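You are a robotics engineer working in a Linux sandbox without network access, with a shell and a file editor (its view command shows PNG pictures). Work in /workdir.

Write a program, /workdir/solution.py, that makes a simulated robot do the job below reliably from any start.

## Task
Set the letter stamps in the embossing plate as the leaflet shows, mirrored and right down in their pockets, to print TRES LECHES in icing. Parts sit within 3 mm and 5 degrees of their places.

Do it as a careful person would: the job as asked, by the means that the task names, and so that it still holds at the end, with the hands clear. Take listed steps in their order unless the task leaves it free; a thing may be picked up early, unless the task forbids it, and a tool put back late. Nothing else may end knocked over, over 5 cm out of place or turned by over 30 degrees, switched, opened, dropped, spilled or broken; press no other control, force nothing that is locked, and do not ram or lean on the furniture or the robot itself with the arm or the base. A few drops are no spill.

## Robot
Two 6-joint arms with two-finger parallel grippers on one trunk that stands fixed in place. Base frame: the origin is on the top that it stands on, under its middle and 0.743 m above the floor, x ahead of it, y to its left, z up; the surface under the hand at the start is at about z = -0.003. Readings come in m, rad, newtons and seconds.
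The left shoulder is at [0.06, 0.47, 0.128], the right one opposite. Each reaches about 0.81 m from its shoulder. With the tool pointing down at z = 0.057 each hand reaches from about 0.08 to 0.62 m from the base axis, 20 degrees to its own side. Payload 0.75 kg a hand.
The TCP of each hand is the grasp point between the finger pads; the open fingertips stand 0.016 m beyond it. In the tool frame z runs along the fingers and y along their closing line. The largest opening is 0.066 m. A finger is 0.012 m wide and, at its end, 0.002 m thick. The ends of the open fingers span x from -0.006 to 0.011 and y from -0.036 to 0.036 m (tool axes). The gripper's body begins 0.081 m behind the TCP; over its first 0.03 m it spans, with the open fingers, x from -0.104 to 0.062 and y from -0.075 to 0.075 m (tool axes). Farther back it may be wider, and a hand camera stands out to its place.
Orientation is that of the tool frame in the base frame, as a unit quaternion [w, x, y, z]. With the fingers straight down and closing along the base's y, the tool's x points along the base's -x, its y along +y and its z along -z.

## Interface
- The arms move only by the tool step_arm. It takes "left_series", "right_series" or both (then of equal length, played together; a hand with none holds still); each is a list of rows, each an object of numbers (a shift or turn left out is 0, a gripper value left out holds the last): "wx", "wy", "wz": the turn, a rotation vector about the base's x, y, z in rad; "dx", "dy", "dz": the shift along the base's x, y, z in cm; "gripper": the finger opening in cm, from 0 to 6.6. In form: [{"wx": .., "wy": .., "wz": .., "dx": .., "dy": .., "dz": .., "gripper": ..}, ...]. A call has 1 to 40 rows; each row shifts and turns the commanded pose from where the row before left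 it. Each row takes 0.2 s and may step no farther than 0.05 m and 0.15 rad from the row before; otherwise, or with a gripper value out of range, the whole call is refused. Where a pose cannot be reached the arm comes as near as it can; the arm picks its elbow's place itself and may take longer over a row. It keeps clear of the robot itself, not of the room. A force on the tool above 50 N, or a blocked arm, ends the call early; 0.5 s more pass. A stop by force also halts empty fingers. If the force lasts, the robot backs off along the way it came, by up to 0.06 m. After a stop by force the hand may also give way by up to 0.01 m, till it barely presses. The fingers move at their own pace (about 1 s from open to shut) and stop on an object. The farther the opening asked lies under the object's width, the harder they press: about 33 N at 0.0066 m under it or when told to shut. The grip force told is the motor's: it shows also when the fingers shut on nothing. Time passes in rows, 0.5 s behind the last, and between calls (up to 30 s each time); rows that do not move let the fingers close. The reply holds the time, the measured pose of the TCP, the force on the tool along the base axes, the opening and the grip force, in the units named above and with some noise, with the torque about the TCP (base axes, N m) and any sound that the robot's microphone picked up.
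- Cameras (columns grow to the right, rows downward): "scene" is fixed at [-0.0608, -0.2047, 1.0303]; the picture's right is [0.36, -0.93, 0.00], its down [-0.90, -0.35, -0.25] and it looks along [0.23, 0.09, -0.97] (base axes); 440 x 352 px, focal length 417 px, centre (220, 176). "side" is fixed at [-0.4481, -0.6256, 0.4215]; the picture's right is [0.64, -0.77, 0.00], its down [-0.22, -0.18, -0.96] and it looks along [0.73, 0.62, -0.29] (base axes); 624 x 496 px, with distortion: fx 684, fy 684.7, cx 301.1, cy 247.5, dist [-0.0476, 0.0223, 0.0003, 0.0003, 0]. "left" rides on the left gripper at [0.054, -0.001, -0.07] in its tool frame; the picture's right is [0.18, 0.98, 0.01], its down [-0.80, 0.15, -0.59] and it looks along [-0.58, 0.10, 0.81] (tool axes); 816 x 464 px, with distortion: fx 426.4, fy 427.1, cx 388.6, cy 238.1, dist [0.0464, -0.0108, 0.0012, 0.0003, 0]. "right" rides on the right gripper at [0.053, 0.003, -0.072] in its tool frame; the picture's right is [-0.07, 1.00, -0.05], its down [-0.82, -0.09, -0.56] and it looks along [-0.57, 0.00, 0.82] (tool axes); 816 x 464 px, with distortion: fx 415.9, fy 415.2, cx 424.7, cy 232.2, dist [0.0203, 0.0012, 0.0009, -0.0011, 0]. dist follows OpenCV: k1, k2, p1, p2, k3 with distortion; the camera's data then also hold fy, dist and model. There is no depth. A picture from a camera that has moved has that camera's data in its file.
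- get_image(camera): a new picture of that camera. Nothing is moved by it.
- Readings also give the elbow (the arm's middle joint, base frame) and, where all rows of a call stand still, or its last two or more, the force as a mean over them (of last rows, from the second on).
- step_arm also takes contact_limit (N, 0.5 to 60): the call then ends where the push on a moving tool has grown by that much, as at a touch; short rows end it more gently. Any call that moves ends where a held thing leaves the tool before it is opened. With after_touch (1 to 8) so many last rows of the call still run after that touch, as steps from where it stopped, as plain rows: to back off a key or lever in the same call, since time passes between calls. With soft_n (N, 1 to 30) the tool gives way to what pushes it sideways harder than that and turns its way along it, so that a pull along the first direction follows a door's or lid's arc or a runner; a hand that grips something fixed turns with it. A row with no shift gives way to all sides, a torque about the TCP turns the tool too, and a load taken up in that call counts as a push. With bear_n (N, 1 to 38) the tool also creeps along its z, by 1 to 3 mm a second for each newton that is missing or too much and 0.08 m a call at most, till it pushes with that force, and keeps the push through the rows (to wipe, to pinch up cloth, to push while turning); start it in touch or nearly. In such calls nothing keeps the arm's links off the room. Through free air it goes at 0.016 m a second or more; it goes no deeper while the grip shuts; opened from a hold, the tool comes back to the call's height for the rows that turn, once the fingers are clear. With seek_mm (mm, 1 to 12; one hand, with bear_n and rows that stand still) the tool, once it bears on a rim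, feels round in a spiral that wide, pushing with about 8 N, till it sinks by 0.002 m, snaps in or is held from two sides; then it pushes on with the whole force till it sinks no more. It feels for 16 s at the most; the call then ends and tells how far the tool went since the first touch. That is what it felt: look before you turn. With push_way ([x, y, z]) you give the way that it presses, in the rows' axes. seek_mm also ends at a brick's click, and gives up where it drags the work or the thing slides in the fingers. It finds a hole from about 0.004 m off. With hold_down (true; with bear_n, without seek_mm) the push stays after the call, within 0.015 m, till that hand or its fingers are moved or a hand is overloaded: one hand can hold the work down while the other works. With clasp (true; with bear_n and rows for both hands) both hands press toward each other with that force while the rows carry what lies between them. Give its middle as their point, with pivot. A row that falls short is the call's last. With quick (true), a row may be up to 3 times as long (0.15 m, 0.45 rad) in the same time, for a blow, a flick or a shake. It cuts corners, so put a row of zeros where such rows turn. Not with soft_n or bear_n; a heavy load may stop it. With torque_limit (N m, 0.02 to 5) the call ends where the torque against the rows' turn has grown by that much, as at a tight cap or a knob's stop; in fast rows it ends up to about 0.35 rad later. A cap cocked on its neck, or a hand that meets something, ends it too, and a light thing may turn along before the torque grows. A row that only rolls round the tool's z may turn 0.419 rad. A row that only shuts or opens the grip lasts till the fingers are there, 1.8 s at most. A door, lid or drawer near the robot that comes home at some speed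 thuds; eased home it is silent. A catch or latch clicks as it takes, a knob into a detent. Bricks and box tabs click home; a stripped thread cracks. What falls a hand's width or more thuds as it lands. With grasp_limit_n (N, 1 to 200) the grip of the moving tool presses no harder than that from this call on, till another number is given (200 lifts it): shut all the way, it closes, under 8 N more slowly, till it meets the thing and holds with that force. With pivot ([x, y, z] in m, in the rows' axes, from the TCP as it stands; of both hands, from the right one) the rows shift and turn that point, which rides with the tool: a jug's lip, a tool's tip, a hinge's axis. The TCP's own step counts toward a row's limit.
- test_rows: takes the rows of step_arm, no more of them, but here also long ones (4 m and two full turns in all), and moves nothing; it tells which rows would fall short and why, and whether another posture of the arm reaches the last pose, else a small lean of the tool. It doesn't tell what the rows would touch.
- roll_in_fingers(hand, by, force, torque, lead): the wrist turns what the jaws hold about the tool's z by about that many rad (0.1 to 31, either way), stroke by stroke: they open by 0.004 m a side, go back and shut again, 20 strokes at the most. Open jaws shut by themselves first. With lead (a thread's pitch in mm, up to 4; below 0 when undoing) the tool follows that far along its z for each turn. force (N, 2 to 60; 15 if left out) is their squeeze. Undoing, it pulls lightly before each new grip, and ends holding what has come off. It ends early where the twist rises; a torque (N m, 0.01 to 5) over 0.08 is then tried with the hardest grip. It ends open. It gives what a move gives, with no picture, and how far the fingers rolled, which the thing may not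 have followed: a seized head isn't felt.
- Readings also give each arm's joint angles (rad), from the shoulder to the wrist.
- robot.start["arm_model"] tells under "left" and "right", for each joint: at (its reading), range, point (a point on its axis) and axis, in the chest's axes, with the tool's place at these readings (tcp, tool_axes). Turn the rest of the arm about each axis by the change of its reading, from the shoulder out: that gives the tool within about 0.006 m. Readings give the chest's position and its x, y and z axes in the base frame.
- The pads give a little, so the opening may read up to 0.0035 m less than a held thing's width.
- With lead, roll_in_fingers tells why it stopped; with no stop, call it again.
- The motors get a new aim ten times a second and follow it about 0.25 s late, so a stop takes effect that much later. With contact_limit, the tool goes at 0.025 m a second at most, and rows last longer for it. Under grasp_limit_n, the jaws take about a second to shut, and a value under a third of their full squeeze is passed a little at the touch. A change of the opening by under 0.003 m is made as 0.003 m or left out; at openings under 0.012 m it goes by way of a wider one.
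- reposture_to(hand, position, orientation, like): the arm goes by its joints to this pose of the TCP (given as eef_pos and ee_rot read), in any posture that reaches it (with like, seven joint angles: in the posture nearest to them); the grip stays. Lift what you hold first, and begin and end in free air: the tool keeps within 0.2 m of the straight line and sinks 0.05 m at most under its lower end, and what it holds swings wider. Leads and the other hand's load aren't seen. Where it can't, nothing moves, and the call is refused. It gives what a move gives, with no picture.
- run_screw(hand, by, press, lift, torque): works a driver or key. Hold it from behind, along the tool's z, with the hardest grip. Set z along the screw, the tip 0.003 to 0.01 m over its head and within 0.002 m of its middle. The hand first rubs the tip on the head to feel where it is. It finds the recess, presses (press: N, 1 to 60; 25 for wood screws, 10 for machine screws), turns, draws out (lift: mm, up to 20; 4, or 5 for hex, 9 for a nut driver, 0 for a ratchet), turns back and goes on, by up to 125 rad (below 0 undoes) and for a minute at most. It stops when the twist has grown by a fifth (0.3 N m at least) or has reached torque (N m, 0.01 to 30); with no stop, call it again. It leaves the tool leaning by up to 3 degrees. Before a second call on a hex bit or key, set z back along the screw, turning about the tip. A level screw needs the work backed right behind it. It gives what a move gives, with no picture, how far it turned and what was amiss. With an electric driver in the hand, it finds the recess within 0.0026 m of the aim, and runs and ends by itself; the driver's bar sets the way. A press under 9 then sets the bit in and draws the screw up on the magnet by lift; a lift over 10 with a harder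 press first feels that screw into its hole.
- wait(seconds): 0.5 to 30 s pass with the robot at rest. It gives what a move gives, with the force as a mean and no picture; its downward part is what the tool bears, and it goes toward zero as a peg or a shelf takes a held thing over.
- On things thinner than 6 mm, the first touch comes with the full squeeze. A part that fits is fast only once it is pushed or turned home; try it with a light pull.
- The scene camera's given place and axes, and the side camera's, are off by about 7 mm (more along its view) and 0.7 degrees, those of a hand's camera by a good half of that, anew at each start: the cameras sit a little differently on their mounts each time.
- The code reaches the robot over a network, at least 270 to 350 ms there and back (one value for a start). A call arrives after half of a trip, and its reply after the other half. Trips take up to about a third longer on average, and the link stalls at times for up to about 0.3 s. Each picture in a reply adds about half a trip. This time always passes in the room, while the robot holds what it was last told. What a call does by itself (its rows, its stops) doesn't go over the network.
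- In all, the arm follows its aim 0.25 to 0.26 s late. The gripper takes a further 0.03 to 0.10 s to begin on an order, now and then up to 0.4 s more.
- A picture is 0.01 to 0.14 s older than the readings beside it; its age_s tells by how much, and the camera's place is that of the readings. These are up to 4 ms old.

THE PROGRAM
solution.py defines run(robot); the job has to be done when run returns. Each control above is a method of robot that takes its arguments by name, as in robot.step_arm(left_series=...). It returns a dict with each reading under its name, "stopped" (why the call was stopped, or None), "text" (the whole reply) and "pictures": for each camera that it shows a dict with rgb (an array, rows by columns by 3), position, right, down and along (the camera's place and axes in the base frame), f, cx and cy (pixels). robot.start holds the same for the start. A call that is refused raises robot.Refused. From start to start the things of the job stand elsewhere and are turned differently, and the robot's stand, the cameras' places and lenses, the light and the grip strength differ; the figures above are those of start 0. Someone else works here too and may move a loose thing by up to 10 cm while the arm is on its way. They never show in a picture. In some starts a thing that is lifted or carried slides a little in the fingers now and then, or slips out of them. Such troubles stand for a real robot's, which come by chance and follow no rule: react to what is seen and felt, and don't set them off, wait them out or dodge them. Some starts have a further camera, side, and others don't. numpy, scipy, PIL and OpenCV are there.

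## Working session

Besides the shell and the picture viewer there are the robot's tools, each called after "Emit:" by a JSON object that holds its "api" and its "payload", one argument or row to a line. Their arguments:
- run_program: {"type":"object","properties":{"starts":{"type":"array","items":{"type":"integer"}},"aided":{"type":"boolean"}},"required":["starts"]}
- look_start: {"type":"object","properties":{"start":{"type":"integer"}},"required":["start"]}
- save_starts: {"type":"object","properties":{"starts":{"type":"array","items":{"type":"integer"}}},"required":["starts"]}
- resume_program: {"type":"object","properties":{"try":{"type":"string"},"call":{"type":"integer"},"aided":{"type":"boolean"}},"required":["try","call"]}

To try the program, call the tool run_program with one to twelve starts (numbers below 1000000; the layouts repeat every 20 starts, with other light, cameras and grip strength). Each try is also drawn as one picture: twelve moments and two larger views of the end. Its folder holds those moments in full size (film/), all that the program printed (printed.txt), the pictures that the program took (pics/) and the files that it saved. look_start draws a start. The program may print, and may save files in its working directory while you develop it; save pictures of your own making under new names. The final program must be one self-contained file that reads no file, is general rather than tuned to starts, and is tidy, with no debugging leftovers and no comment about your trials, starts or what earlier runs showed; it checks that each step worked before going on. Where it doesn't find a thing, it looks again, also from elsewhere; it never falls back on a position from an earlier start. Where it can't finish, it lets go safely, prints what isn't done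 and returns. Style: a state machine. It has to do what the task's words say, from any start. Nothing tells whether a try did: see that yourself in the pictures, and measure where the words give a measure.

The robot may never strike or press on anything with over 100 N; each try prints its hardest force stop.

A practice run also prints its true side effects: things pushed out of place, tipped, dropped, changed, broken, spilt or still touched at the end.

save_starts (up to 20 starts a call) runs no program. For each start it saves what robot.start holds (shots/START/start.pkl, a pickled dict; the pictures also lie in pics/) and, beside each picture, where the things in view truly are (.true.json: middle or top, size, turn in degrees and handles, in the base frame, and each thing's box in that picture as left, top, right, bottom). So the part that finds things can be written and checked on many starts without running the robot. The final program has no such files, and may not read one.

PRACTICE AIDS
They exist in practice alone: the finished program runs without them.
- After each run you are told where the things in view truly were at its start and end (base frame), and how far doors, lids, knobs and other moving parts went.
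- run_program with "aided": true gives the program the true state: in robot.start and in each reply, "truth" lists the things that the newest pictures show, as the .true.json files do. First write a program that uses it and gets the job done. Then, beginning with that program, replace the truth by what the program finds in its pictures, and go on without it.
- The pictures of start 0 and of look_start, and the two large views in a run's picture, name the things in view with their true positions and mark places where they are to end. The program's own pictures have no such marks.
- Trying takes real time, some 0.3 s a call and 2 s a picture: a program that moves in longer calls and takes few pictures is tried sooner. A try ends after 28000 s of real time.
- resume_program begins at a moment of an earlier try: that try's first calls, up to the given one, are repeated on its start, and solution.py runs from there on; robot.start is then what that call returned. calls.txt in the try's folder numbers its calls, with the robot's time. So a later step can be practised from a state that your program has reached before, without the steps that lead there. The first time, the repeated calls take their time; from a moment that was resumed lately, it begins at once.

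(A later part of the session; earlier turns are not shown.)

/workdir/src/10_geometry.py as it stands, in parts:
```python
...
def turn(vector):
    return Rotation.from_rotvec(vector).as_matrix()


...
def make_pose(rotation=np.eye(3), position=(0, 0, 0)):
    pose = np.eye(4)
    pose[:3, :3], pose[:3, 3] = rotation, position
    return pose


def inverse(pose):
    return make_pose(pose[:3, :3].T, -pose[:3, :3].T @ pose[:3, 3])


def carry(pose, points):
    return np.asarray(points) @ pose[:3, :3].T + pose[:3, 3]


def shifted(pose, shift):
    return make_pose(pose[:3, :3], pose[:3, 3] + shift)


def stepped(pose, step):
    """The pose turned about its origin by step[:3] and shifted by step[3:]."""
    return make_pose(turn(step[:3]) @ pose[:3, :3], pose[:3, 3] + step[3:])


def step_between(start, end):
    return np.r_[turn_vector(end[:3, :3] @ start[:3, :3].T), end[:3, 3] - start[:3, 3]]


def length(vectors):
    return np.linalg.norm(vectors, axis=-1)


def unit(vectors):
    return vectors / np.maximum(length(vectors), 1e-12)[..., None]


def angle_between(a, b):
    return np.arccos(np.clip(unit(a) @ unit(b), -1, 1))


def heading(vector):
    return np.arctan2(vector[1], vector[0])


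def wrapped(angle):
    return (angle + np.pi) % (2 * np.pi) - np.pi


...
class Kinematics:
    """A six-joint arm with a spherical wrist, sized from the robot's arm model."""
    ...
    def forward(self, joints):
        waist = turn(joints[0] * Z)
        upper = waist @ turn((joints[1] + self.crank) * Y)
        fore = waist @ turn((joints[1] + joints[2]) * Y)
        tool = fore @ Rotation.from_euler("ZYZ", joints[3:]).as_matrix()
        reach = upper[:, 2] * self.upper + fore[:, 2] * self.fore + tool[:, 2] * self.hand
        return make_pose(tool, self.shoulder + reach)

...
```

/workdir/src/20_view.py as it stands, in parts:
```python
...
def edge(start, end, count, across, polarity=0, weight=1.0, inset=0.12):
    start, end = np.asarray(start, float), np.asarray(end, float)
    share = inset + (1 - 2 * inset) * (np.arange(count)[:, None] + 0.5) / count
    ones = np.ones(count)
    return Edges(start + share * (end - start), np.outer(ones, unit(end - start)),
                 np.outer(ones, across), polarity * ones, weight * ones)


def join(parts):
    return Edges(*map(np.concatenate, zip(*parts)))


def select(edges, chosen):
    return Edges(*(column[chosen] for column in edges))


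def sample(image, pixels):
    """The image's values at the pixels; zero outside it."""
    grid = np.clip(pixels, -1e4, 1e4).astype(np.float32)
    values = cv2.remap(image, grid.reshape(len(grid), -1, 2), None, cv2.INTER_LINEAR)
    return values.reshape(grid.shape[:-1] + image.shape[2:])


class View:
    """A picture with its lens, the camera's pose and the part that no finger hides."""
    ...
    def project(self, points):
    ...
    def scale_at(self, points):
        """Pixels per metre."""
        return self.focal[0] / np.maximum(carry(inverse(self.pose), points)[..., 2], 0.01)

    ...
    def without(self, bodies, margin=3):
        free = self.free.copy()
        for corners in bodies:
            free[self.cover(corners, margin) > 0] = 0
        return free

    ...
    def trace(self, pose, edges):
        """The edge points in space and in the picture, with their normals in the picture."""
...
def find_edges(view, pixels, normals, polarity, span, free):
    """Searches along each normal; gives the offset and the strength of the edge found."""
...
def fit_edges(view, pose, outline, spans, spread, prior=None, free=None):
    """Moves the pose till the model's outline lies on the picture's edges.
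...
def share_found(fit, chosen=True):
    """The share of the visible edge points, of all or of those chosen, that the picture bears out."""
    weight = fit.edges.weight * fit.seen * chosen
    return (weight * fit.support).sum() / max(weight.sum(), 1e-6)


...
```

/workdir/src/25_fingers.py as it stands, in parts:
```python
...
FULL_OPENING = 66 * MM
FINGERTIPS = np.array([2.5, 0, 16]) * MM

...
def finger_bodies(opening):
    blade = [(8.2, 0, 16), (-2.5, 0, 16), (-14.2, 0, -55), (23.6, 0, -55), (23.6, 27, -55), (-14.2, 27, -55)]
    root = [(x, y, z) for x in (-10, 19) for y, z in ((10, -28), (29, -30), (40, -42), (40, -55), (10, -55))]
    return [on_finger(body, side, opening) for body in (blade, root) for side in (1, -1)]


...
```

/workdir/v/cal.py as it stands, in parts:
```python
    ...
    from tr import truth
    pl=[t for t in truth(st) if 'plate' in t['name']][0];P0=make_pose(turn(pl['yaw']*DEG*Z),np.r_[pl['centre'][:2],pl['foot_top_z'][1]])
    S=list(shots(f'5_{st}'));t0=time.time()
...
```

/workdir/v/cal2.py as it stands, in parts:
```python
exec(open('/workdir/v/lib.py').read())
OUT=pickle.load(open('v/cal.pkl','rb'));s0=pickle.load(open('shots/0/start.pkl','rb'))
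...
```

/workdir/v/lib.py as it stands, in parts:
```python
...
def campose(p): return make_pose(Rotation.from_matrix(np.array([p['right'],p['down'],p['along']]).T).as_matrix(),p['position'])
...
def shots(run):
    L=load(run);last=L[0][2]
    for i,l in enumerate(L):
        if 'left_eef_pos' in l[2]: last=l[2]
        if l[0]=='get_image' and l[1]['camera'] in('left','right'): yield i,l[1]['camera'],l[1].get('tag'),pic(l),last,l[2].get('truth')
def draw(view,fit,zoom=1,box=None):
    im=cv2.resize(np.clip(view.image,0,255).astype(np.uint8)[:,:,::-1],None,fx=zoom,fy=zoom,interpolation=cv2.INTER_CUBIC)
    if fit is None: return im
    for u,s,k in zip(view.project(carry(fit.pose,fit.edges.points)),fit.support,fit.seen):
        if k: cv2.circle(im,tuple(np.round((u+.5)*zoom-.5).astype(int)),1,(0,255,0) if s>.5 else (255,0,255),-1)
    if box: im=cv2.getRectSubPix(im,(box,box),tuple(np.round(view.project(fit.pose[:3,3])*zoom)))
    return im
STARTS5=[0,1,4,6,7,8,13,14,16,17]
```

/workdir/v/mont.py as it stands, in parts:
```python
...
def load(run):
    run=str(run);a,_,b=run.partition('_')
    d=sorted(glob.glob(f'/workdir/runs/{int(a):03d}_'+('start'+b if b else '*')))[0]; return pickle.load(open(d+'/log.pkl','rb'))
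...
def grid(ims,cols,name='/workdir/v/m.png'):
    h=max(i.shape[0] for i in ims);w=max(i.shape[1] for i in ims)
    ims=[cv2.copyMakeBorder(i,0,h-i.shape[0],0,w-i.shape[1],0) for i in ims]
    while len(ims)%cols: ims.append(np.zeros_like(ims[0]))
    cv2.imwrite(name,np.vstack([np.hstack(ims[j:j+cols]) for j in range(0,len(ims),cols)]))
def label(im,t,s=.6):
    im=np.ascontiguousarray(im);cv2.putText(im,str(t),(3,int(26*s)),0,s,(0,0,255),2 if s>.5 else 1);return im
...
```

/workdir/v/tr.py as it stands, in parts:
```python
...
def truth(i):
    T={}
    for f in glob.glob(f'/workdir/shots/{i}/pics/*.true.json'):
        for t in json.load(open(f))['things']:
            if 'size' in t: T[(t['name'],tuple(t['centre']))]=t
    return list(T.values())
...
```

```bash
cd /workdir
python3 - <<'E'
import re
s=open('src/25_fingers.py').read()
s=s.replace('[2.5, 0, 16]','[3.5, 0, 16]').replace('8.2','9.3').replace('-2.5','-1.4').replace('-7.4','-6.3').replace('14.7','15.8').replace('-14.2','-13.1').replace('23.6','24.7').replace('(-10, 19)','(-10, 18)')
open('src/25_fingers.py','w').write(s)
E
cat > src/35_calibration.py <<'E'
# -------------------------------------------------------------- calibration

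JOINT_SPREAD = np.array([1.2, 0.8, 1.0, 2.5, 1.8, 2.5]) * DEG
MOUNT_SPREAD = np.r_[[0.4 * DEG] * 3, [0.5 * MM] * 3]
SIGHTING_SPREAD = np.r_[[0.15 * DEG] * 3, [0.3 * MM] * 3]

Sighting = namedtuple("Sighting", "calibration joints plate error")


class Calibration:
    """An arm's joint offsets and its camera's mount: they turn readings into true poses."""

    def __init__(self, kinematics, mount):
        self.kinematics, self.mount = kinematics, mount
        self.offsets = np.zeros(6)

    def true(self, read):
        return self.kinematics.forward(self.kinematics.joints(read) + self.offsets)

    def read(self, true):
        return self.kinematics.forward(self.kinematics.joints(true) - self.offsets)


def calibrate(calibrations, sightings, plate):
    """Adjusts the calibrations till all sightings agree on one level plate; gives that, or None."""
    def unpack(values):
        level = make_pose(turn((heading(plate[:3, 0]) + values[0] * DEG) * Z), plate[:3, 3] + values[1:4] * MM)
        return level, {calibration: (part[:6] * JOINT_SPREAD, stepped(calibration.mount, part[6:] * MOUNT_SPREAD))
                       for calibration, part in zip(calibrations, values[4:].reshape(-1, 12))}

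    def misfits(values):
        level, settings = unpack(values)
        rows = []
        for calibration, joints, seen, error in sightings:
            offsets, mount = settings[calibration]
            miss = step_between(level, calibration.kinematics.forward(joints + offsets) @ mount @ seen)
            rows.append(miss / np.hypot(2 * error, SIGHTING_SPREAD))
        return np.array(rows)

    def residuals(values):
        return np.r_[misfits(values).ravel(), values[4:]]

    values = least_squares(residuals, np.zeros(4 + 12 * len(calibrations)), method="lm", max_nfev=200).x
    values = least_squares(residuals, values, loss="cauchy", f_scale=3, max_nfev=12).x
    agreed = np.abs(misfits(values)).max(1) < 6
    if any(np.mean([ok for ok, sighting in zip(agreed, sightings) if sighting.calibration is calibration]) < 0.75
           for calibration in calibrations):
        return None
    level, settings = unpack(values)
    for calibration, setting in settings.items():
        calibration.offsets, calibration.mount = setting
    return level


E
cat > v/cal3.py <<'E'
exec(open('/workdir/v/lib.py').read())
OUT=pickle.load(open('v/cal.pkl','rb'));U=np.r_[[DEG]*3,[MM]*3];V={}
for st in STARTS5:
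    C={h:Calibration(KIN[h],shifted(OUT[st,h]['M'],1.1*MM*X)) for h in KIN}
    S=[Sighting(C[h],KIN[h].joints(T),P,e) for h in KIN for T,P,e,t in OUT[st,h]['obs']];t0=time.time()
    P=calibrate(list(C.values()),S,stepped(OUT[st,'left']['P0'],np.r_[0,0,.05,.01,.01,.005]))
    print(st,(step_between(OUT[st,'left']['P0'],P)/U).round(1)[2:],round(time.time()-t0,1),end=';')
    for h in KIN: V[st,h]=(C[h].offsets,C[h].mount,OUT[st,h]['N'],P)
pickle.dump(V,open('v/views.pkl','wb'))
E
cat >> v/lib.py <<'E'
_s0=pickle.load(open('/workdir/shots/0/start.pkl','rb'))
KIN={h:Kinematics(_s0['arm_model'][h],np.array([0,0,.128])) for h in('left','right')}
def cviews(st,want):
    V=pickle.load(open('/workdir/v/views.pkl','rb'))
    for i,h,t,p,r,tr in shots(f'5_{st}'):
        if (t if isinstance(t,str) else t[0]) not in want: continue
        off,M,N,P=V[st,h];T=KIN[h].forward(KIN[h].joints(campose(p)@inverse(N))+off)
        v=View(p,T@M);v.free=v.without([carry(T,b) for b in finger_bodies(r[h+'_width'])]);v.tag=t;v.plate=P;v.truth=tr;v.i=i;v.h=h;v.rgb=p['rgb']
        yield v
E
python3 v/cal3.py
cat > v/box.py <<'E'
exec(open('/workdir/v/lib.py').read())
def box(eye,half,rad):
    P=[];core=half-rad
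    for a in range(3):
        b,c=(a+1)%3,(a+2)%3;A,B,C=np.eye(3)[[a,b,c]]
        for sb,sc in product((1,-1),(1,-1)):
            mid=sb*B*core+sc*C*core;vb=sb*eye[b]>half[b];vc=sc*eye[c]>half[c]
            if not(vb or vc): continue
            n=unit(sb*B+sc*C)
            if vb!=vc: m=unit(np.cross(A,eye-mid));n=m*np.sign(m@n)
            P.append(edge(mid+rad*n-A*core,mid+rad*n+A*core,8,n,0,.1 if vb==vc else 1,.05))
    return join(P)
g=np.array([10,12,9,1])*MM;D=[]
for st in STARTS5:
    for v in cviews(st,['hover']):
        t=v.tag[1]
        if t['tilt']: continue
        P=make_pose(turn(t['yaw']*DEG*Z),np.r_[t['centre'][:2],t['foot_top_z'][0]+.009])
        f=fit_edges(v,P,lambda e:box(e,g[:3],g[3]),(12,8,4,2),np.r_[.3*DEG,.3*DEG,2*DEG,3*MM,3*MM,.5*MM])
        if share_found(f,f.edges.weight>.5)<.8: continue
        u,w=np.meshgrid(np.arange(-11,11,.1),np.arange(13,-13,-.1));Q=np.stack([u,w,0*u+10],-1)*MM
        im=sample(v.rgb,v.project(carry(f.pose,Q))).astype(float).mean(-1)
        e=f.edges;_,px,n=v.trace(f.pose,e);off,s=find_edges(v,px,n,e.polarity,2,v.free);U=px+off[:,None]*n;ok=(s>3)&(e.weight>.5);eye=carry(inverse(f.pose),v.eye)
        def F(z):
            ee=box(eye,g[:3]+z[:3],g[3]+z[3]);p=stepped(f.pose,z[4:])
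            return np.r_[((v.project(carry(p,ee.points))-U)*n).sum(1)[ok]/.5,step_between(P,p)/np.r_[.3*DEG,.3*DEG,2*DEG,3*MM,3*MM,.5*MM]]
        try: r0=F(np.zeros(10));J=np.array([(F(k*1e-6)-r0)/1e-6 for k in np.eye(10)]).T
        except ValueError: continue
        Pn=np.eye(len(r0))-J[:,4:]@np.linalg.pinv(J[:,4:])
        D.append((t['name'][7],(im-np.median(im))/im[20:-20,20:-20].std(),Pn@J[:,:4],Pn@r0,np.sign(eye[0])))
A=np.vstack([d[2] for d in D]);b=np.concatenate([d[3] for d in D])
print(len(D),(g-np.linalg.lstsq(A,b,rcond=None)[0])/MM,(g[:3]-np.linalg.lstsq(A[:,:3],b,rcond=None)[0])/MM)
ims=[]
for c in 'treslchap':
    parts=[np.mean([d[1] for d in D if d[0]==c and d[4]==s],0) for s in (1,-1) if any(d[0]==c and d[4]==s for d in D)]
    m=cv2.cvtColor(cv2.resize(np.clip(np.mean(parts,0)*(-60 if c=='e' else 60)+60,0,255).astype(np.uint8),None,fx=1.5,fy=1.5),8)
    for k in range(-12,13,2):
        for j in range(-12,13,2): cv2.circle(m,(165+k*15,195+j*15),3 if k==0 or j==0 else 1,(0,0,255),-1)
    ims.append(label(m,len(parts)))
grid(ims,5)
E
python3 v/box.py
```

```text
0 [-0.3 -2.4 -1.  -0.4] 0.4;1 [ 0.  -0.4 -2.   1. ] 0.5;4 [ 0.8 -2.9  0.5 -1. ] 0.4;6 [ 0.5  0.4  1.3 -0.3] 0.4;7 [-0.5  3.  -1.1  0.1] 0.5;8 [ 0.4 -3.2  1.7 -0.9] 0.5;13 [ 0.3 -4.2  0.4  0.4] 0.5;14 [ 0.8 -7.7  2.4 -0.1] 0.5;16 [-0.5 -0.5 -2.3 -0.1] 0.4;17 [  0.5 -10.7   0.3  -0.1] 0.5;52 [10.04025687 11.93715784  9.11004726  1.42039274] [ 9.84644227 11.88497141  9.26617188]
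```

View /workdir/v/m.png

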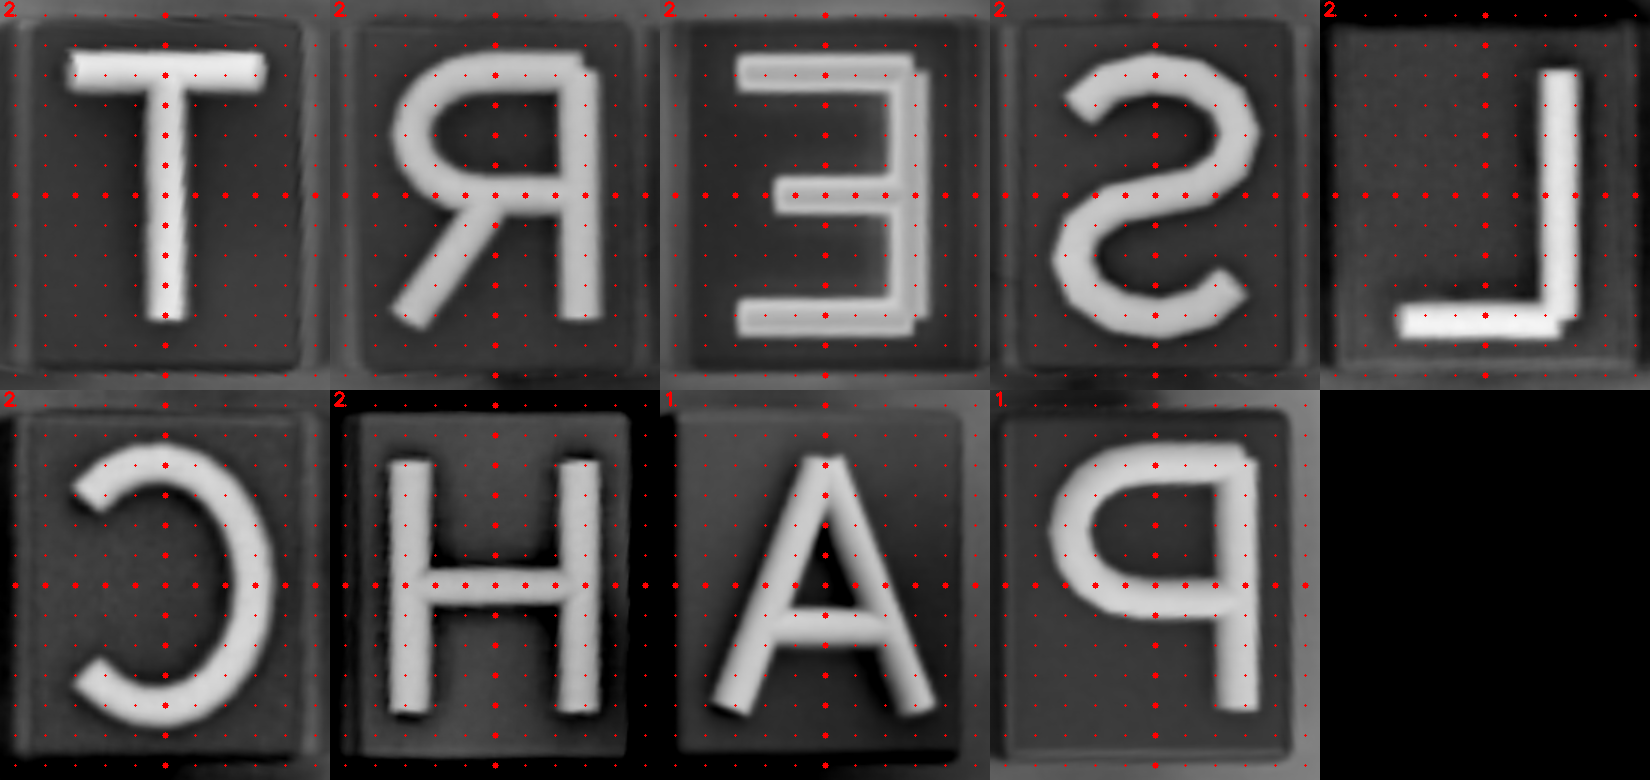

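```bash
cd /workdir
cat > src/40_stamps.py <<'E'
# --------------------------------------------------------------- the stamps
# A stamp's frame: the origin amid its body, the mirrored letter on +z with its head toward +y.

STAMP_HALF = np.array([10, 12, 9]) * MM
STAMP_CORNERS = np.array(list(product((-1, 1), repeat=3))) * STAMP_HALF
STAMP_HULL = np.vstack([STAMP_CORNERS, STAMP_CORNERS[1::2] * [0.7, 0.8, 1.22]])
ROUNDING = 1.3 * MM
STROKE_RADIUS = 1.3 * MM
STROKE_HEIGHT = 9.8 * MM
DARK_LETTERS = "E"
SYMMETRIC_LETTERS = "SH"


def arc(x, y, rx, ry, start, end):
    return [(x + rx * np.cos(a), y + ry * np.sin(a)) for a in np.linspace(start, end, 16) * DEG]


STROKES = {
    "T": [[(-6.5, 8.25), (6.5, 8.25)], [(0, 8.25), (0, -8.25)]],
    "R": [[(5.7, 8.25), (5.7, -8.25)], [(5.7, 8.25)] + arc(0, 4.12, 5.65, 4.12, 90, 270) + [(5.7, 0)],
          [(0, 0), (-5.75, -8.25)]],
    "E": [[(5.7, 8.25), (5.7, -8.25)], [(5.7, 8.2), (-5.7, 8.2)], [(5.7, 0), (-3.4, 0)], [(5.7, -8.2), (-5.7, -8.2)]],
    "S": [arc(0, 4.1, 5.6, 4.1, 155, -55) + arc(0, -4.1, 5.6, 4.1, 125, 335)],
    "L": [[(5, 8.25), (5, -8.25)], [(5, -8.25), (-5.7, -8.25)]],
    "C": [arc(-0.4, 0, 6.35, 8.2, 135, -135)],
    "H": [[(5.7, 8.25), (5.7, -8.25)], [(-5.7, 8.25), (-5.7, -8.25)], [(5.7, 0), (-5.7, 0)]],
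    "A": [[(0, 8.25), (6.3, -8.25)], [(0, 8.25), (-6.3, -8.25)], [(4.2, -2.8), (-4.2, -2.8)]],
    "P": [[(5.7, 8.25), (5.7, -8.25)], [(5.7, 8.25)] + arc(0, 3.7, 5.7, 4.55, 90, 270) + [(5.7, -0.85)]],
}


def stroke_edges(letter):
    """Both sides of a letter's round strokes, as points on their axes."""
    lines = []
    for stroke in STROKES[letter]:
        corners = np.c_[np.array(stroke) * MM, np.full(len(stroke), STROKE_HEIGHT)]
        run = np.r_[0, np.cumsum(length(np.diff(corners, axis=0)))]
        fine = np.linspace(0, run[-1], int(run[-1] / (0.25 * MM)))
        lines.append(np.stack([np.interp(fine, run, column) for column in corners.T], 1))
    everywhere, parts = np.vstack(lines), []
    for line, side in product(lines, (1, -1)):
        points, along = line[4:-3:7], unit(np.gradient(line, axis=0))[4:-3:7]
        across, ones = side * np.cross(along, Z), np.ones(len(points))
        bare = length((points + 1.9 * MM * across)[:, None] - everywhere).min(1) > 1.75 * MM
        parts.append(select(Edges(points, along, across, ones if letter in DARK_LETTERS else -ones, 0.6 * ones), bare))
    return join(parts)


def body_edges():
    """The body's twelve rounded edges, as points on their axes; 'across' is the sum of their faces' normals."""
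    core = STAMP_HALF - ROUNDING
    outs = [np.array(out, float) for out in product((-1, 0, 1), repeat=3) if out.count(0) == 1]
    return join([edge((out - (out == 0)) * core, (out + (out == 0)) * core, 11, out, inset=0.02) for out in outs])


LETTER_EDGES = {letter: stroke_edges(letter) for letter in STROKES}
BODY_EDGES = body_edges()


def limb(edges, eye):
    """From the axis of a round edge toward where it is seen in profile."""
    sideways = unit(np.cross(edges.along, eye - edges.points))
    return sideways * np.sign((sideways * edges.across).sum(1))[:, None]


def stamp_outline(letter):
    def outline(eye):
        faces = (BODY_EDGES.across * eye > STAMP_HALF).sum(1)
        inner = (faces == 2)[:, None]
        out = np.where(inner, unit(BODY_EDGES.across), limb(BODY_EDGES, eye))
        body = select(BODY_EDGES._replace(points=BODY_EDGES.points + ROUNDING * out, across=out,
                                          weight=np.where(faces == 2, 0.15, 1.0)), faces > 0)
        if unit(eye - STAMP_HALF * Z)[2] < 0.3:
            return body
        strokes = LETTER_EDGES[letter]
        out = limb(strokes, eye)
        return join([body, strokes._replace(points=strokes.points + STROKE_RADIUS * out, across=out)])
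    return outline


def spun(tilts, step):
    """Each of the tilted orientations at every heading."""
    return [turn(yaw * Z) @ tilt for tilt in tilts for yaw in np.arange(0, 360, step) * DEG]


UPRIGHT = spun([np.eye(3)], 6)
TUMBLED = spun([turn(tilt * np.array([np.cos(way), np.sin(way), 0]))
                for tilt in np.arange(15, 181, 15) * DEG
                for way in np.linspace(0, 2 * np.pi, max(4 * round(6 * np.sin(tilt)), 1), endpoint=False)], 12)


def likely_stamp_poses(view, letter, centre, rotations, radius, count):
    """The poses near a point at which the stamp's edges best match the directions of the picture's edges."""
    scale, directions = view.scale_at(centre), 12
    half = int((radius + 22 * MM) * scale)
    corner = np.round(view.project(centre)) - half
    window = np.stack(np.meshgrid(*[np.arange(2 * half + 1)] * 2), -1) + corner
    free = sample(view.free, window)
    spread = np.ones((2 * max(int(0.7 * MM * scale), 1) + 1,) * 2)
    maps = np.zeros((3 * directions,) + free.shape, np.float32)
    for index in range(len(maps)):
        angle = index * np.pi / directions
        contrast = view.contrast(window, np.array([np.cos(angle), np.sin(angle)], np.float32),
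                                 int(index < 2 * directions))
        clarity = cv2.dilate(np.clip((contrast - 1.5) / 5, 0, 1), spread)
        maps[index] = (cv2.GaussianBlur(clarity, (0, 0), 0.5 * MM * scale) - 0.4) * free
    steps = np.round(np.arange(-radius, radius + MM / 2, MM) * scale).astype(int)
    shifts = np.array(list(product(steps, steps)))
    outline, found = stamp_outline(letter), []
    for rotation in rotations:
        pose = make_pose(rotation, centre)
        edges = select(outline(carry(inverse(pose), view.eye)), slice(None, None, 2))
        _, pixels, normals = view.trace(pose, edges)
        way = np.round(np.arctan2(normals[:, 1], normals[:, 0]) * directions / np.pi).astype(int)
        layer = np.where(edges.polarity == 0, 2 * directions + way % directions,
                         (way + directions * (edges.polarity < 0)) % (2 * directions))
        flat = layer * free.size + np.round(pixels - corner).astype(int) @ [1, len(free)]
        merit = edges.weight @ maps.take(flat[:, None] + shifts @ [1, len(free)], mode="clip")
        found.append((merit.max(), rotation, shifts[merit.argmax()]))
    found.sort(key=lambda entry: -entry[0])
    distance = length(centre - view.eye)
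    return [make_pose(rotation, view.eye + distance * view.ray(view.project(centre) + shift))
            for _, rotation, shift in found[:count]]


def evidence(fit):
    return (fit.edges.weight * fit.seen * (fit.support - 0.5)).sum()


def shows_letter(fit):
    strokes = fit.edges.polarity != 0
    return (fit.seen & strokes).sum() >= max(12, 0.5 * strokes.sum()) and share_found(fit, strokes) > 0.65


def convincing(fit):
    profile = fit.edges.weight == 1
    return (fit.seen & profile).sum() >= 25 and share_found(fit, profile) > 0.6 and share_found(fit) > 0.68


def fit_stamp(view, letter, guess, spread, prior=None):
    scale = view.scale_at(guess[:3, 3])
    spans = np.maximum(np.array([2.0, 1.5, 0.9, 0.6]) * MM * scale, 2)
    return fit_edges(view, guess, stamp_outline(letter), spans, spread, prior)


def best_stamp_fit(view, letter, centre, rotations, radius, count, spread):
    guesses = likely_stamp_poses(view, letter, centre, rotations, radius, count)
    return max((fit_stamp(view, letter, guess, spread) for guess in guesses), key=evidence)


def settled(pose):
    """The pose turned so that the face nearest to level is level."""
    axis = max(np.vstack([pose[:3, :3].T, -pose[:3, :3].T]), key=lambda direction: direction[2])
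    return stepped(pose, np.r_[unit(np.cross(axis, Z)) * angle_between(axis, Z), 0, 0, 0])


def find_stamp(view, letter, centre, radius=9 * MM):
    """The fit of a stamp that lies near the point, whichever way up, or None."""
    loose = np.r_[[8 * DEG] * 3, [5 * MM] * 3]
    fit = best_stamp_fit(view, letter, centre, UPRIGHT, radius, 6, loose)
    if not (shows_letter(fit) and share_found(fit) > 0.85):
        fit = max(fit, best_stamp_fit(view, letter, centre, TUMBLED, radius, 40, loose), key=evidence)
    flat = fit_stamp(view, letter, settled(fit.pose), loose * [0.05, 0.05, 1, 1, 1, 1])
    if evidence(flat) > evidence(fit) - 2:
        fit = flat
    return fit if convincing(fit) else None


E
cat > v/st.py <<'E'
exec(open('/workdir/v/lib.py').read())
ims=[];R=[];COL=[]
sts=[int(a) for a in sys.argv[2:]]
for st in sts:
    for v in cviews(st,['look','hover']):
        t=v.tag[1];t=min([x for x in v.truth if x['name']==t['name']] or [t],key=lambda x:length(np.subtract(x['centre'],t['centre'])))
        c=t['name'][7].upper();t0=time.time()
        from tr import truth
        pl=[x for x in truth(st) if 'plate' in x['name']][0];sh=(v.plate[:3,3]-pl['centre'])*[1,1,0]*.5
        f=find_stamp(v,c,np.r_[t['centre'][:2],v.plate[2,3]-.005]+sh)
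        if f is None:
            print(st,v.i,c,t['tilt'],'none',v.project(t['centre']).round());ims.append(label(cv2.getRectSubPix(draw(v,None,2),(220,220),tuple(v.project(t['centre'])*2)),f'{st} {v.i}'));continue
        tilt=angle_between(f.pose[:3,2],Z)/DEG;dy=wrapped((heading(f.pose[:3,0])-t['yaw']*DEG)*(2 if c in 'SH' else 1))/DEG
        R.append([share_found(f),share_found(f,f.edges.weight==1),share_found(f,f.edges.polarity!=0),(f.pose[2,3]-t['centre'][2])/MM+1,abs(dy),time.time()-t0])
        if t['tilt'] or tilt>3 or abs(dy)>5 or not shows_letter(f):
            print(st,v.i,c,t['tilt'],round(tilt),round(dy),np.round(R[-1],2),shows_letter(f));ims.append(label(draw(v,f,2,220),f'{st} {v.i}'))
print(len(R),np.percentile(R,[0,5,50,95,100],axis=0).T.round(2).tolist())
pickle.dump(ims,open(f'v/ims{sys.argv[1]}.pkl','wb'))
E
export OMP_NUM_THREADS=1; python3 v/st.py 0 0 1 4 6 7 > v/o0 & python3 v/st.py 1 8 13 14 16 17 > v/o1; wait; cat v/o0 v/o1; python3 -c "
import sys;sys.path.insert(0,'v')
from mont import *
grid(sum([pickle.load(open(f'v/ims{k}.pkl','rb')) for k in (0,1)],[])[:32],8)"
```

```text
0 115 R 0 11 0 [ 0.81  0.78  0.9  -8.25  0.3   1.94] True
0 120 E 90 90 180 [  0.91   0.93   0.     0.39 179.52   1.97] False
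0 122 E 90 69 -90 [ 0.92  0.92  0.    0.48 90.26  2.15] False
0 127 H 0 3 2 [ 0.78  0.84  0.67 -3.28  2.37  2.21] True
4 35 R 90 102 -12 [ 0.85  0.87  0.    4.66 11.76  2.04] False
4 37 R 90 90 -116 [  0.89   0.9    0.     0.41 116.45   2.34] False
6 50 E 25 26 -1 [0.85 0.83 0.96 1.38 0.93 1.94] True
6 52 E 25 26 0 [0.96 0.98 0.98 1.65 0.17 2.02] True
6 130 E 22 20 1 [ 0.9   0.93  0.93 -6.36  1.42  2.03] True
6 132 E 22 21 0 [0.94 0.94 0.97 1.61 0.25 2.25] True
7 35 S 31 31 -4 [0.89 0.9  0.91 1.56 3.51 2.03] True
7 37 S 31 31 -3 [0.83 0.82 0.94 0.21 3.47 2.22] True
104 [[0.78, 0.84, 0.93, 0.97, 0.98], [0.76, 0.82, 0.93, 0.99, 0.99], [0.0, 0.72, 0.94, 0.99, 1.0], [-8.25, -3.22, -0.24, 1.91, 4.66], [0.01, 0.03, 0.6, 3.31, 179.52], [0.08, 0.08, 0.13, 2.04, 2.34]]
8 135 L 0 3 0 [ 0.87  0.85  0.98 -5.05  0.35  0.08] True
8 145 H 22 24 4 [  0.92   0.98   0.89 -11.41   4.5    1.92] True
8 147 H 22 22 1 [ 0.9   0.97  0.73 -3.02  0.58  2.06] True
13 125 E 38 35 0 [ 0.86  0.92  0.81 -1.19  0.14  2.03] True
13 127 E 38 38 1 [0.89 0.9  0.93 0.1  0.6  2.21] True
13 130 H 0 4 -1 [ 0.9   0.91  0.92 -6.11  0.58  0.08] True
14 30 R 90 87 167 [  0.74   0.84   0.52  -0.38 166.72   2.11] False
14 32 R 90 85 171 [  0.83   0.84   0.    -1.19 170.73   2.4 ] False
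14 35 L 0 116 175 [  0.94   0.96   0.     0.98 175.26   2.  ] False
14 37 L 0 180 1 [ 0.97  0.99  0.   -0.38  1.18  2.14] False
14 125 T 0 32 2 [ 0.83  0.85  0.84 -9.73  2.04  1.92] True
14 130 E 0 7 3 [ 0.91  0.91  0.94 -1.94  2.68  0.09] True
17 137 H 0 2 0 [0.81 0.88 0.61 1.1  0.22 2.14] False
110 [[0.74, 0.85, 0.92, 0.97, 0.98], [0.78, 0.84, 0.94, 0.99, 1.0], [0.0, 0.74, 0.94, 0.98, 0.99], [-11.41, -4.32, -0.7, 1.01, 2.27], [0.02, 0.06, 0.58, 2.86, 175.26], [0.08, 0.09, 0.13, 2.09, 2.4]]
```

View /workdir/v/m.png

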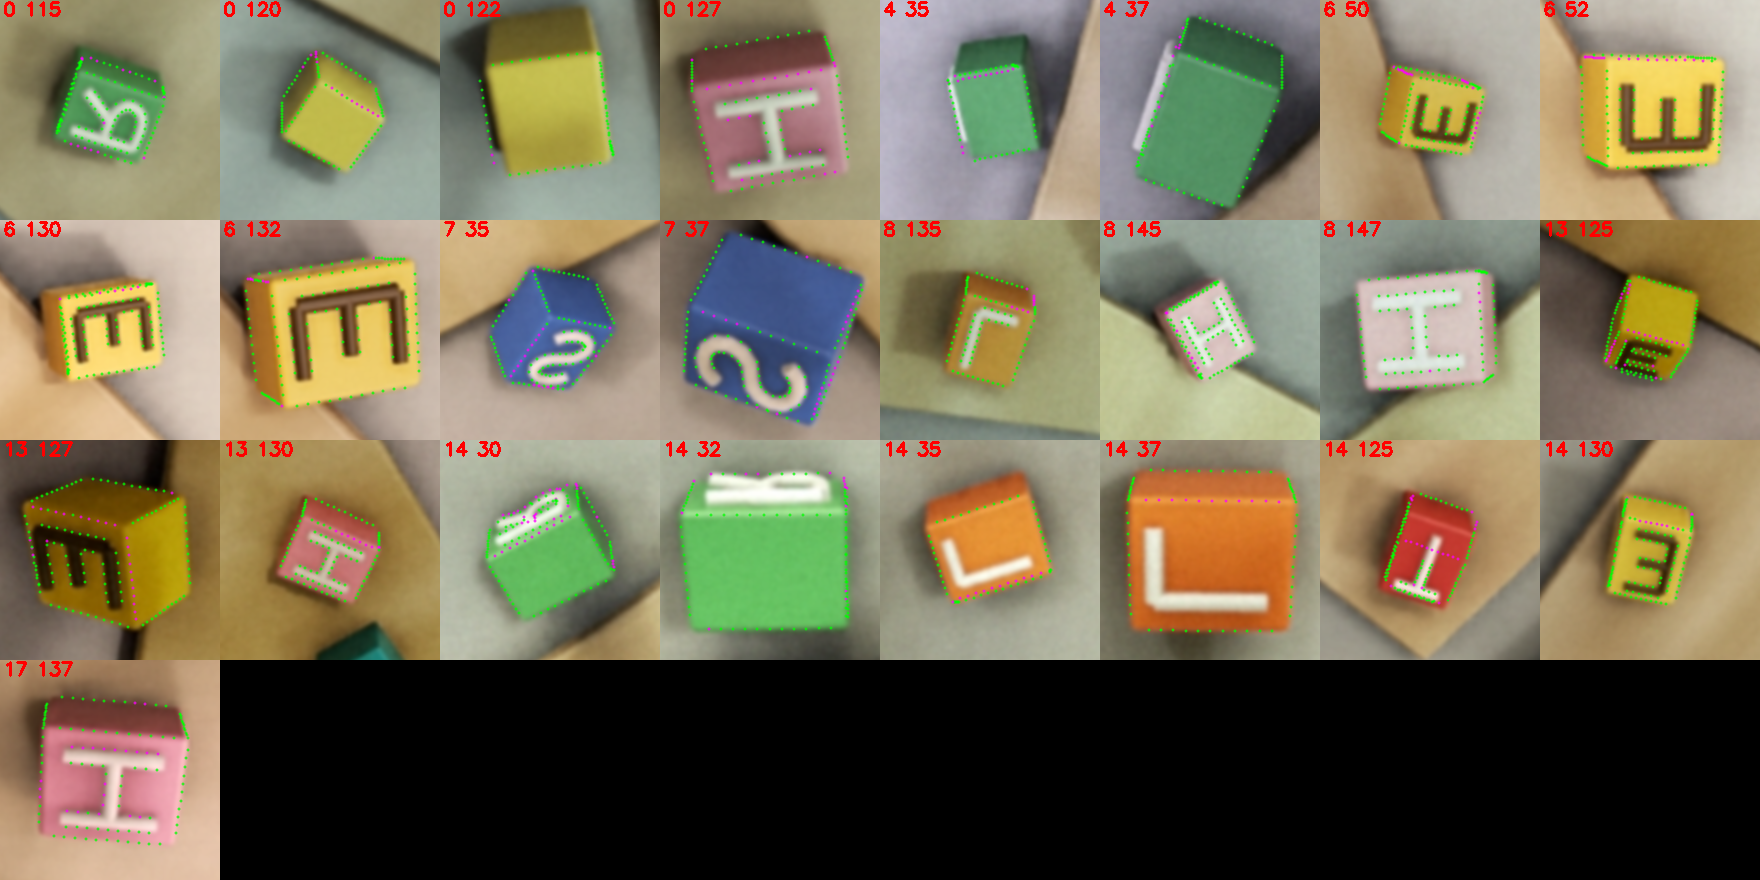

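```bash
cd /workdir && ls -la . src v exp && wc -l src/*.py
```

```text
.:
total 48
drwxr-xr-x  9 agent agent 4096 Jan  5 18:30 .
drwxr-xr-x 22 root  root  4096 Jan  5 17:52 ..
drwxr-xr-x  2 agent agent 4096 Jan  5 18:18 exp
drwxr-xr-x  2 agent agent 4096 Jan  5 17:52 pics
drwxr-xr-x 14 agent agent 4096 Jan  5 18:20 runs
drwxr-xr-x 42 agent agent 4096 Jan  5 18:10 shots
-rw-r--r--  1 agent agent 6245 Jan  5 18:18 solution.py
drwxr-xr-x  2 agent agent 4096 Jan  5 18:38 src
drwxr-xr-x  3 agent agent 4096 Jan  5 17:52 start0
drwxr-xr-x  2 agent agent 4096 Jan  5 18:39 v

exp:
total 24
drwxr-xr-x 2 agent agent 4096 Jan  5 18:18 .
drwxr-xr-x 9 agent agent 4096 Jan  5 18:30 ..
-rw-r--r-- 1 agent agent 1846 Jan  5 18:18 base.py
-rw-r--r-- 1 agent agent 1197 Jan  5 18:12 e1.py
-rw-r--r-- 1 agent agent 2511 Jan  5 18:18 e2.py
-rw-r--r-- 1 agent agent 1888 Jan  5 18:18 kin.py

src:
total 48
drwxr-xr-x 2 agent agent 4096 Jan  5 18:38 .
drwxr-xr-x 9 agent agent 4096 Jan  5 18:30 ..
-rw-r--r-- 1 agent agent 4464 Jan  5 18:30 10_geometry.py
-rw-r--r-- 1 agent agent 7851 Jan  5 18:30 20_view.py
-rw-r--r-- 1 agent agent 1484 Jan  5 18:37 25_fingers.py
-rw-r--r-- 1 agent agent 4590 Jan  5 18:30 30_plate.py
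-rw-r--r-- 1 agent agent 2355 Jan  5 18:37 35_calibration.py
-rw-r--r-- 1 agent agent 8165 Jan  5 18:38 40_stamps.py

v:
total 25408
drwxr-xr-x 2 agent agent    4096 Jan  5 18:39 .
drwxr-xr-x 9 agent agent    4096 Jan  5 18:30 ..
-rw-r--r-- 1 agent agent     738 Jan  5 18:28 a.py
-rw-r--r-- 1 agent agent    2412 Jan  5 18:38 box.py
-rw-r--r-- 1 agent agent   80524 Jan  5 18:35 cal.pkl
-rw-r--r-- 1 agent agent    1808 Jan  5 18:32 cal.py
-rw-r--r-- 1 agent agent    1765 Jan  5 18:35 cal2.py
-rw-r--r-- 1 agent agent     610 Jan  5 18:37 cal3.py
-rw-r--r-- 1 agent agent    2093 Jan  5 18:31 fing.py
-rw-r--r-- 1 agent agent     939 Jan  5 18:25 fric.py
-rw-r--r-- 1 agent agent 1743074 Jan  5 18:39 ims0.pkl
-rw-r--r-- 1 agent agent 1888320 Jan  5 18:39 ims1.pkl
-rw-r--r-- 1 agent agent 1546550 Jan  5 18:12 leaf.png
-rw-r--r-- 1 agent agent    1111 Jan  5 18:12 leaf.py
-rw-r--r-- 1 agent agent 4099125 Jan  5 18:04 lefts.png
-rw-r--r-- 1 agent agent    1837 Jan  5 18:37 lib.py
-rw-r--r-- 1 agent agent 1317791 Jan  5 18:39 m.png
-rw-r--r-- 1 agent agent 1883719 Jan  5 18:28 m2.png
-rw-r--r-- 1 agent agent    1234 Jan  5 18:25 mont.py
-rw-r--r-- 1 agent agent     897 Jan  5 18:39 o0
-rw-r--r-- 1 agent agent     987 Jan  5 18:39 o1
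-rw-r--r-- 1 agent agent    1196 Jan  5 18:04 ov.py
-rw-r--r-- 1 agent agent    1027 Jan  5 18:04 ov2.py
-rw-r--r-- 1 agent agent    4439 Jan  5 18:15 platefit.py
-rw-r--r-- 1 agent agent 3932534 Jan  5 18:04 rights.png
-rw-r--r-- 1 agent agent 3001049 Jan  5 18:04 scenes0.png
-rw-r--r-- 1 agent agent 2018047 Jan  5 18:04 scenes1.png
-rw-r--r-- 1 agent agent 4392494 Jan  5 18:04 sides.png
-rw-r--r-- 1 agent agent    1374 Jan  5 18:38 st.py
-rw-r--r-- 1 agent agent     607 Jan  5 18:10 tr.py
-rw-r--r-- 1 agent agent    9942 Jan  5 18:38 views.pkl
  131 src/10_geometry.py
  164 src/20_view.py
   36 src/25_fingers.py
   96 src/30_plate.py
   54 src/35_calibration.py
  168 src/40_stamps.py
  649 total
```

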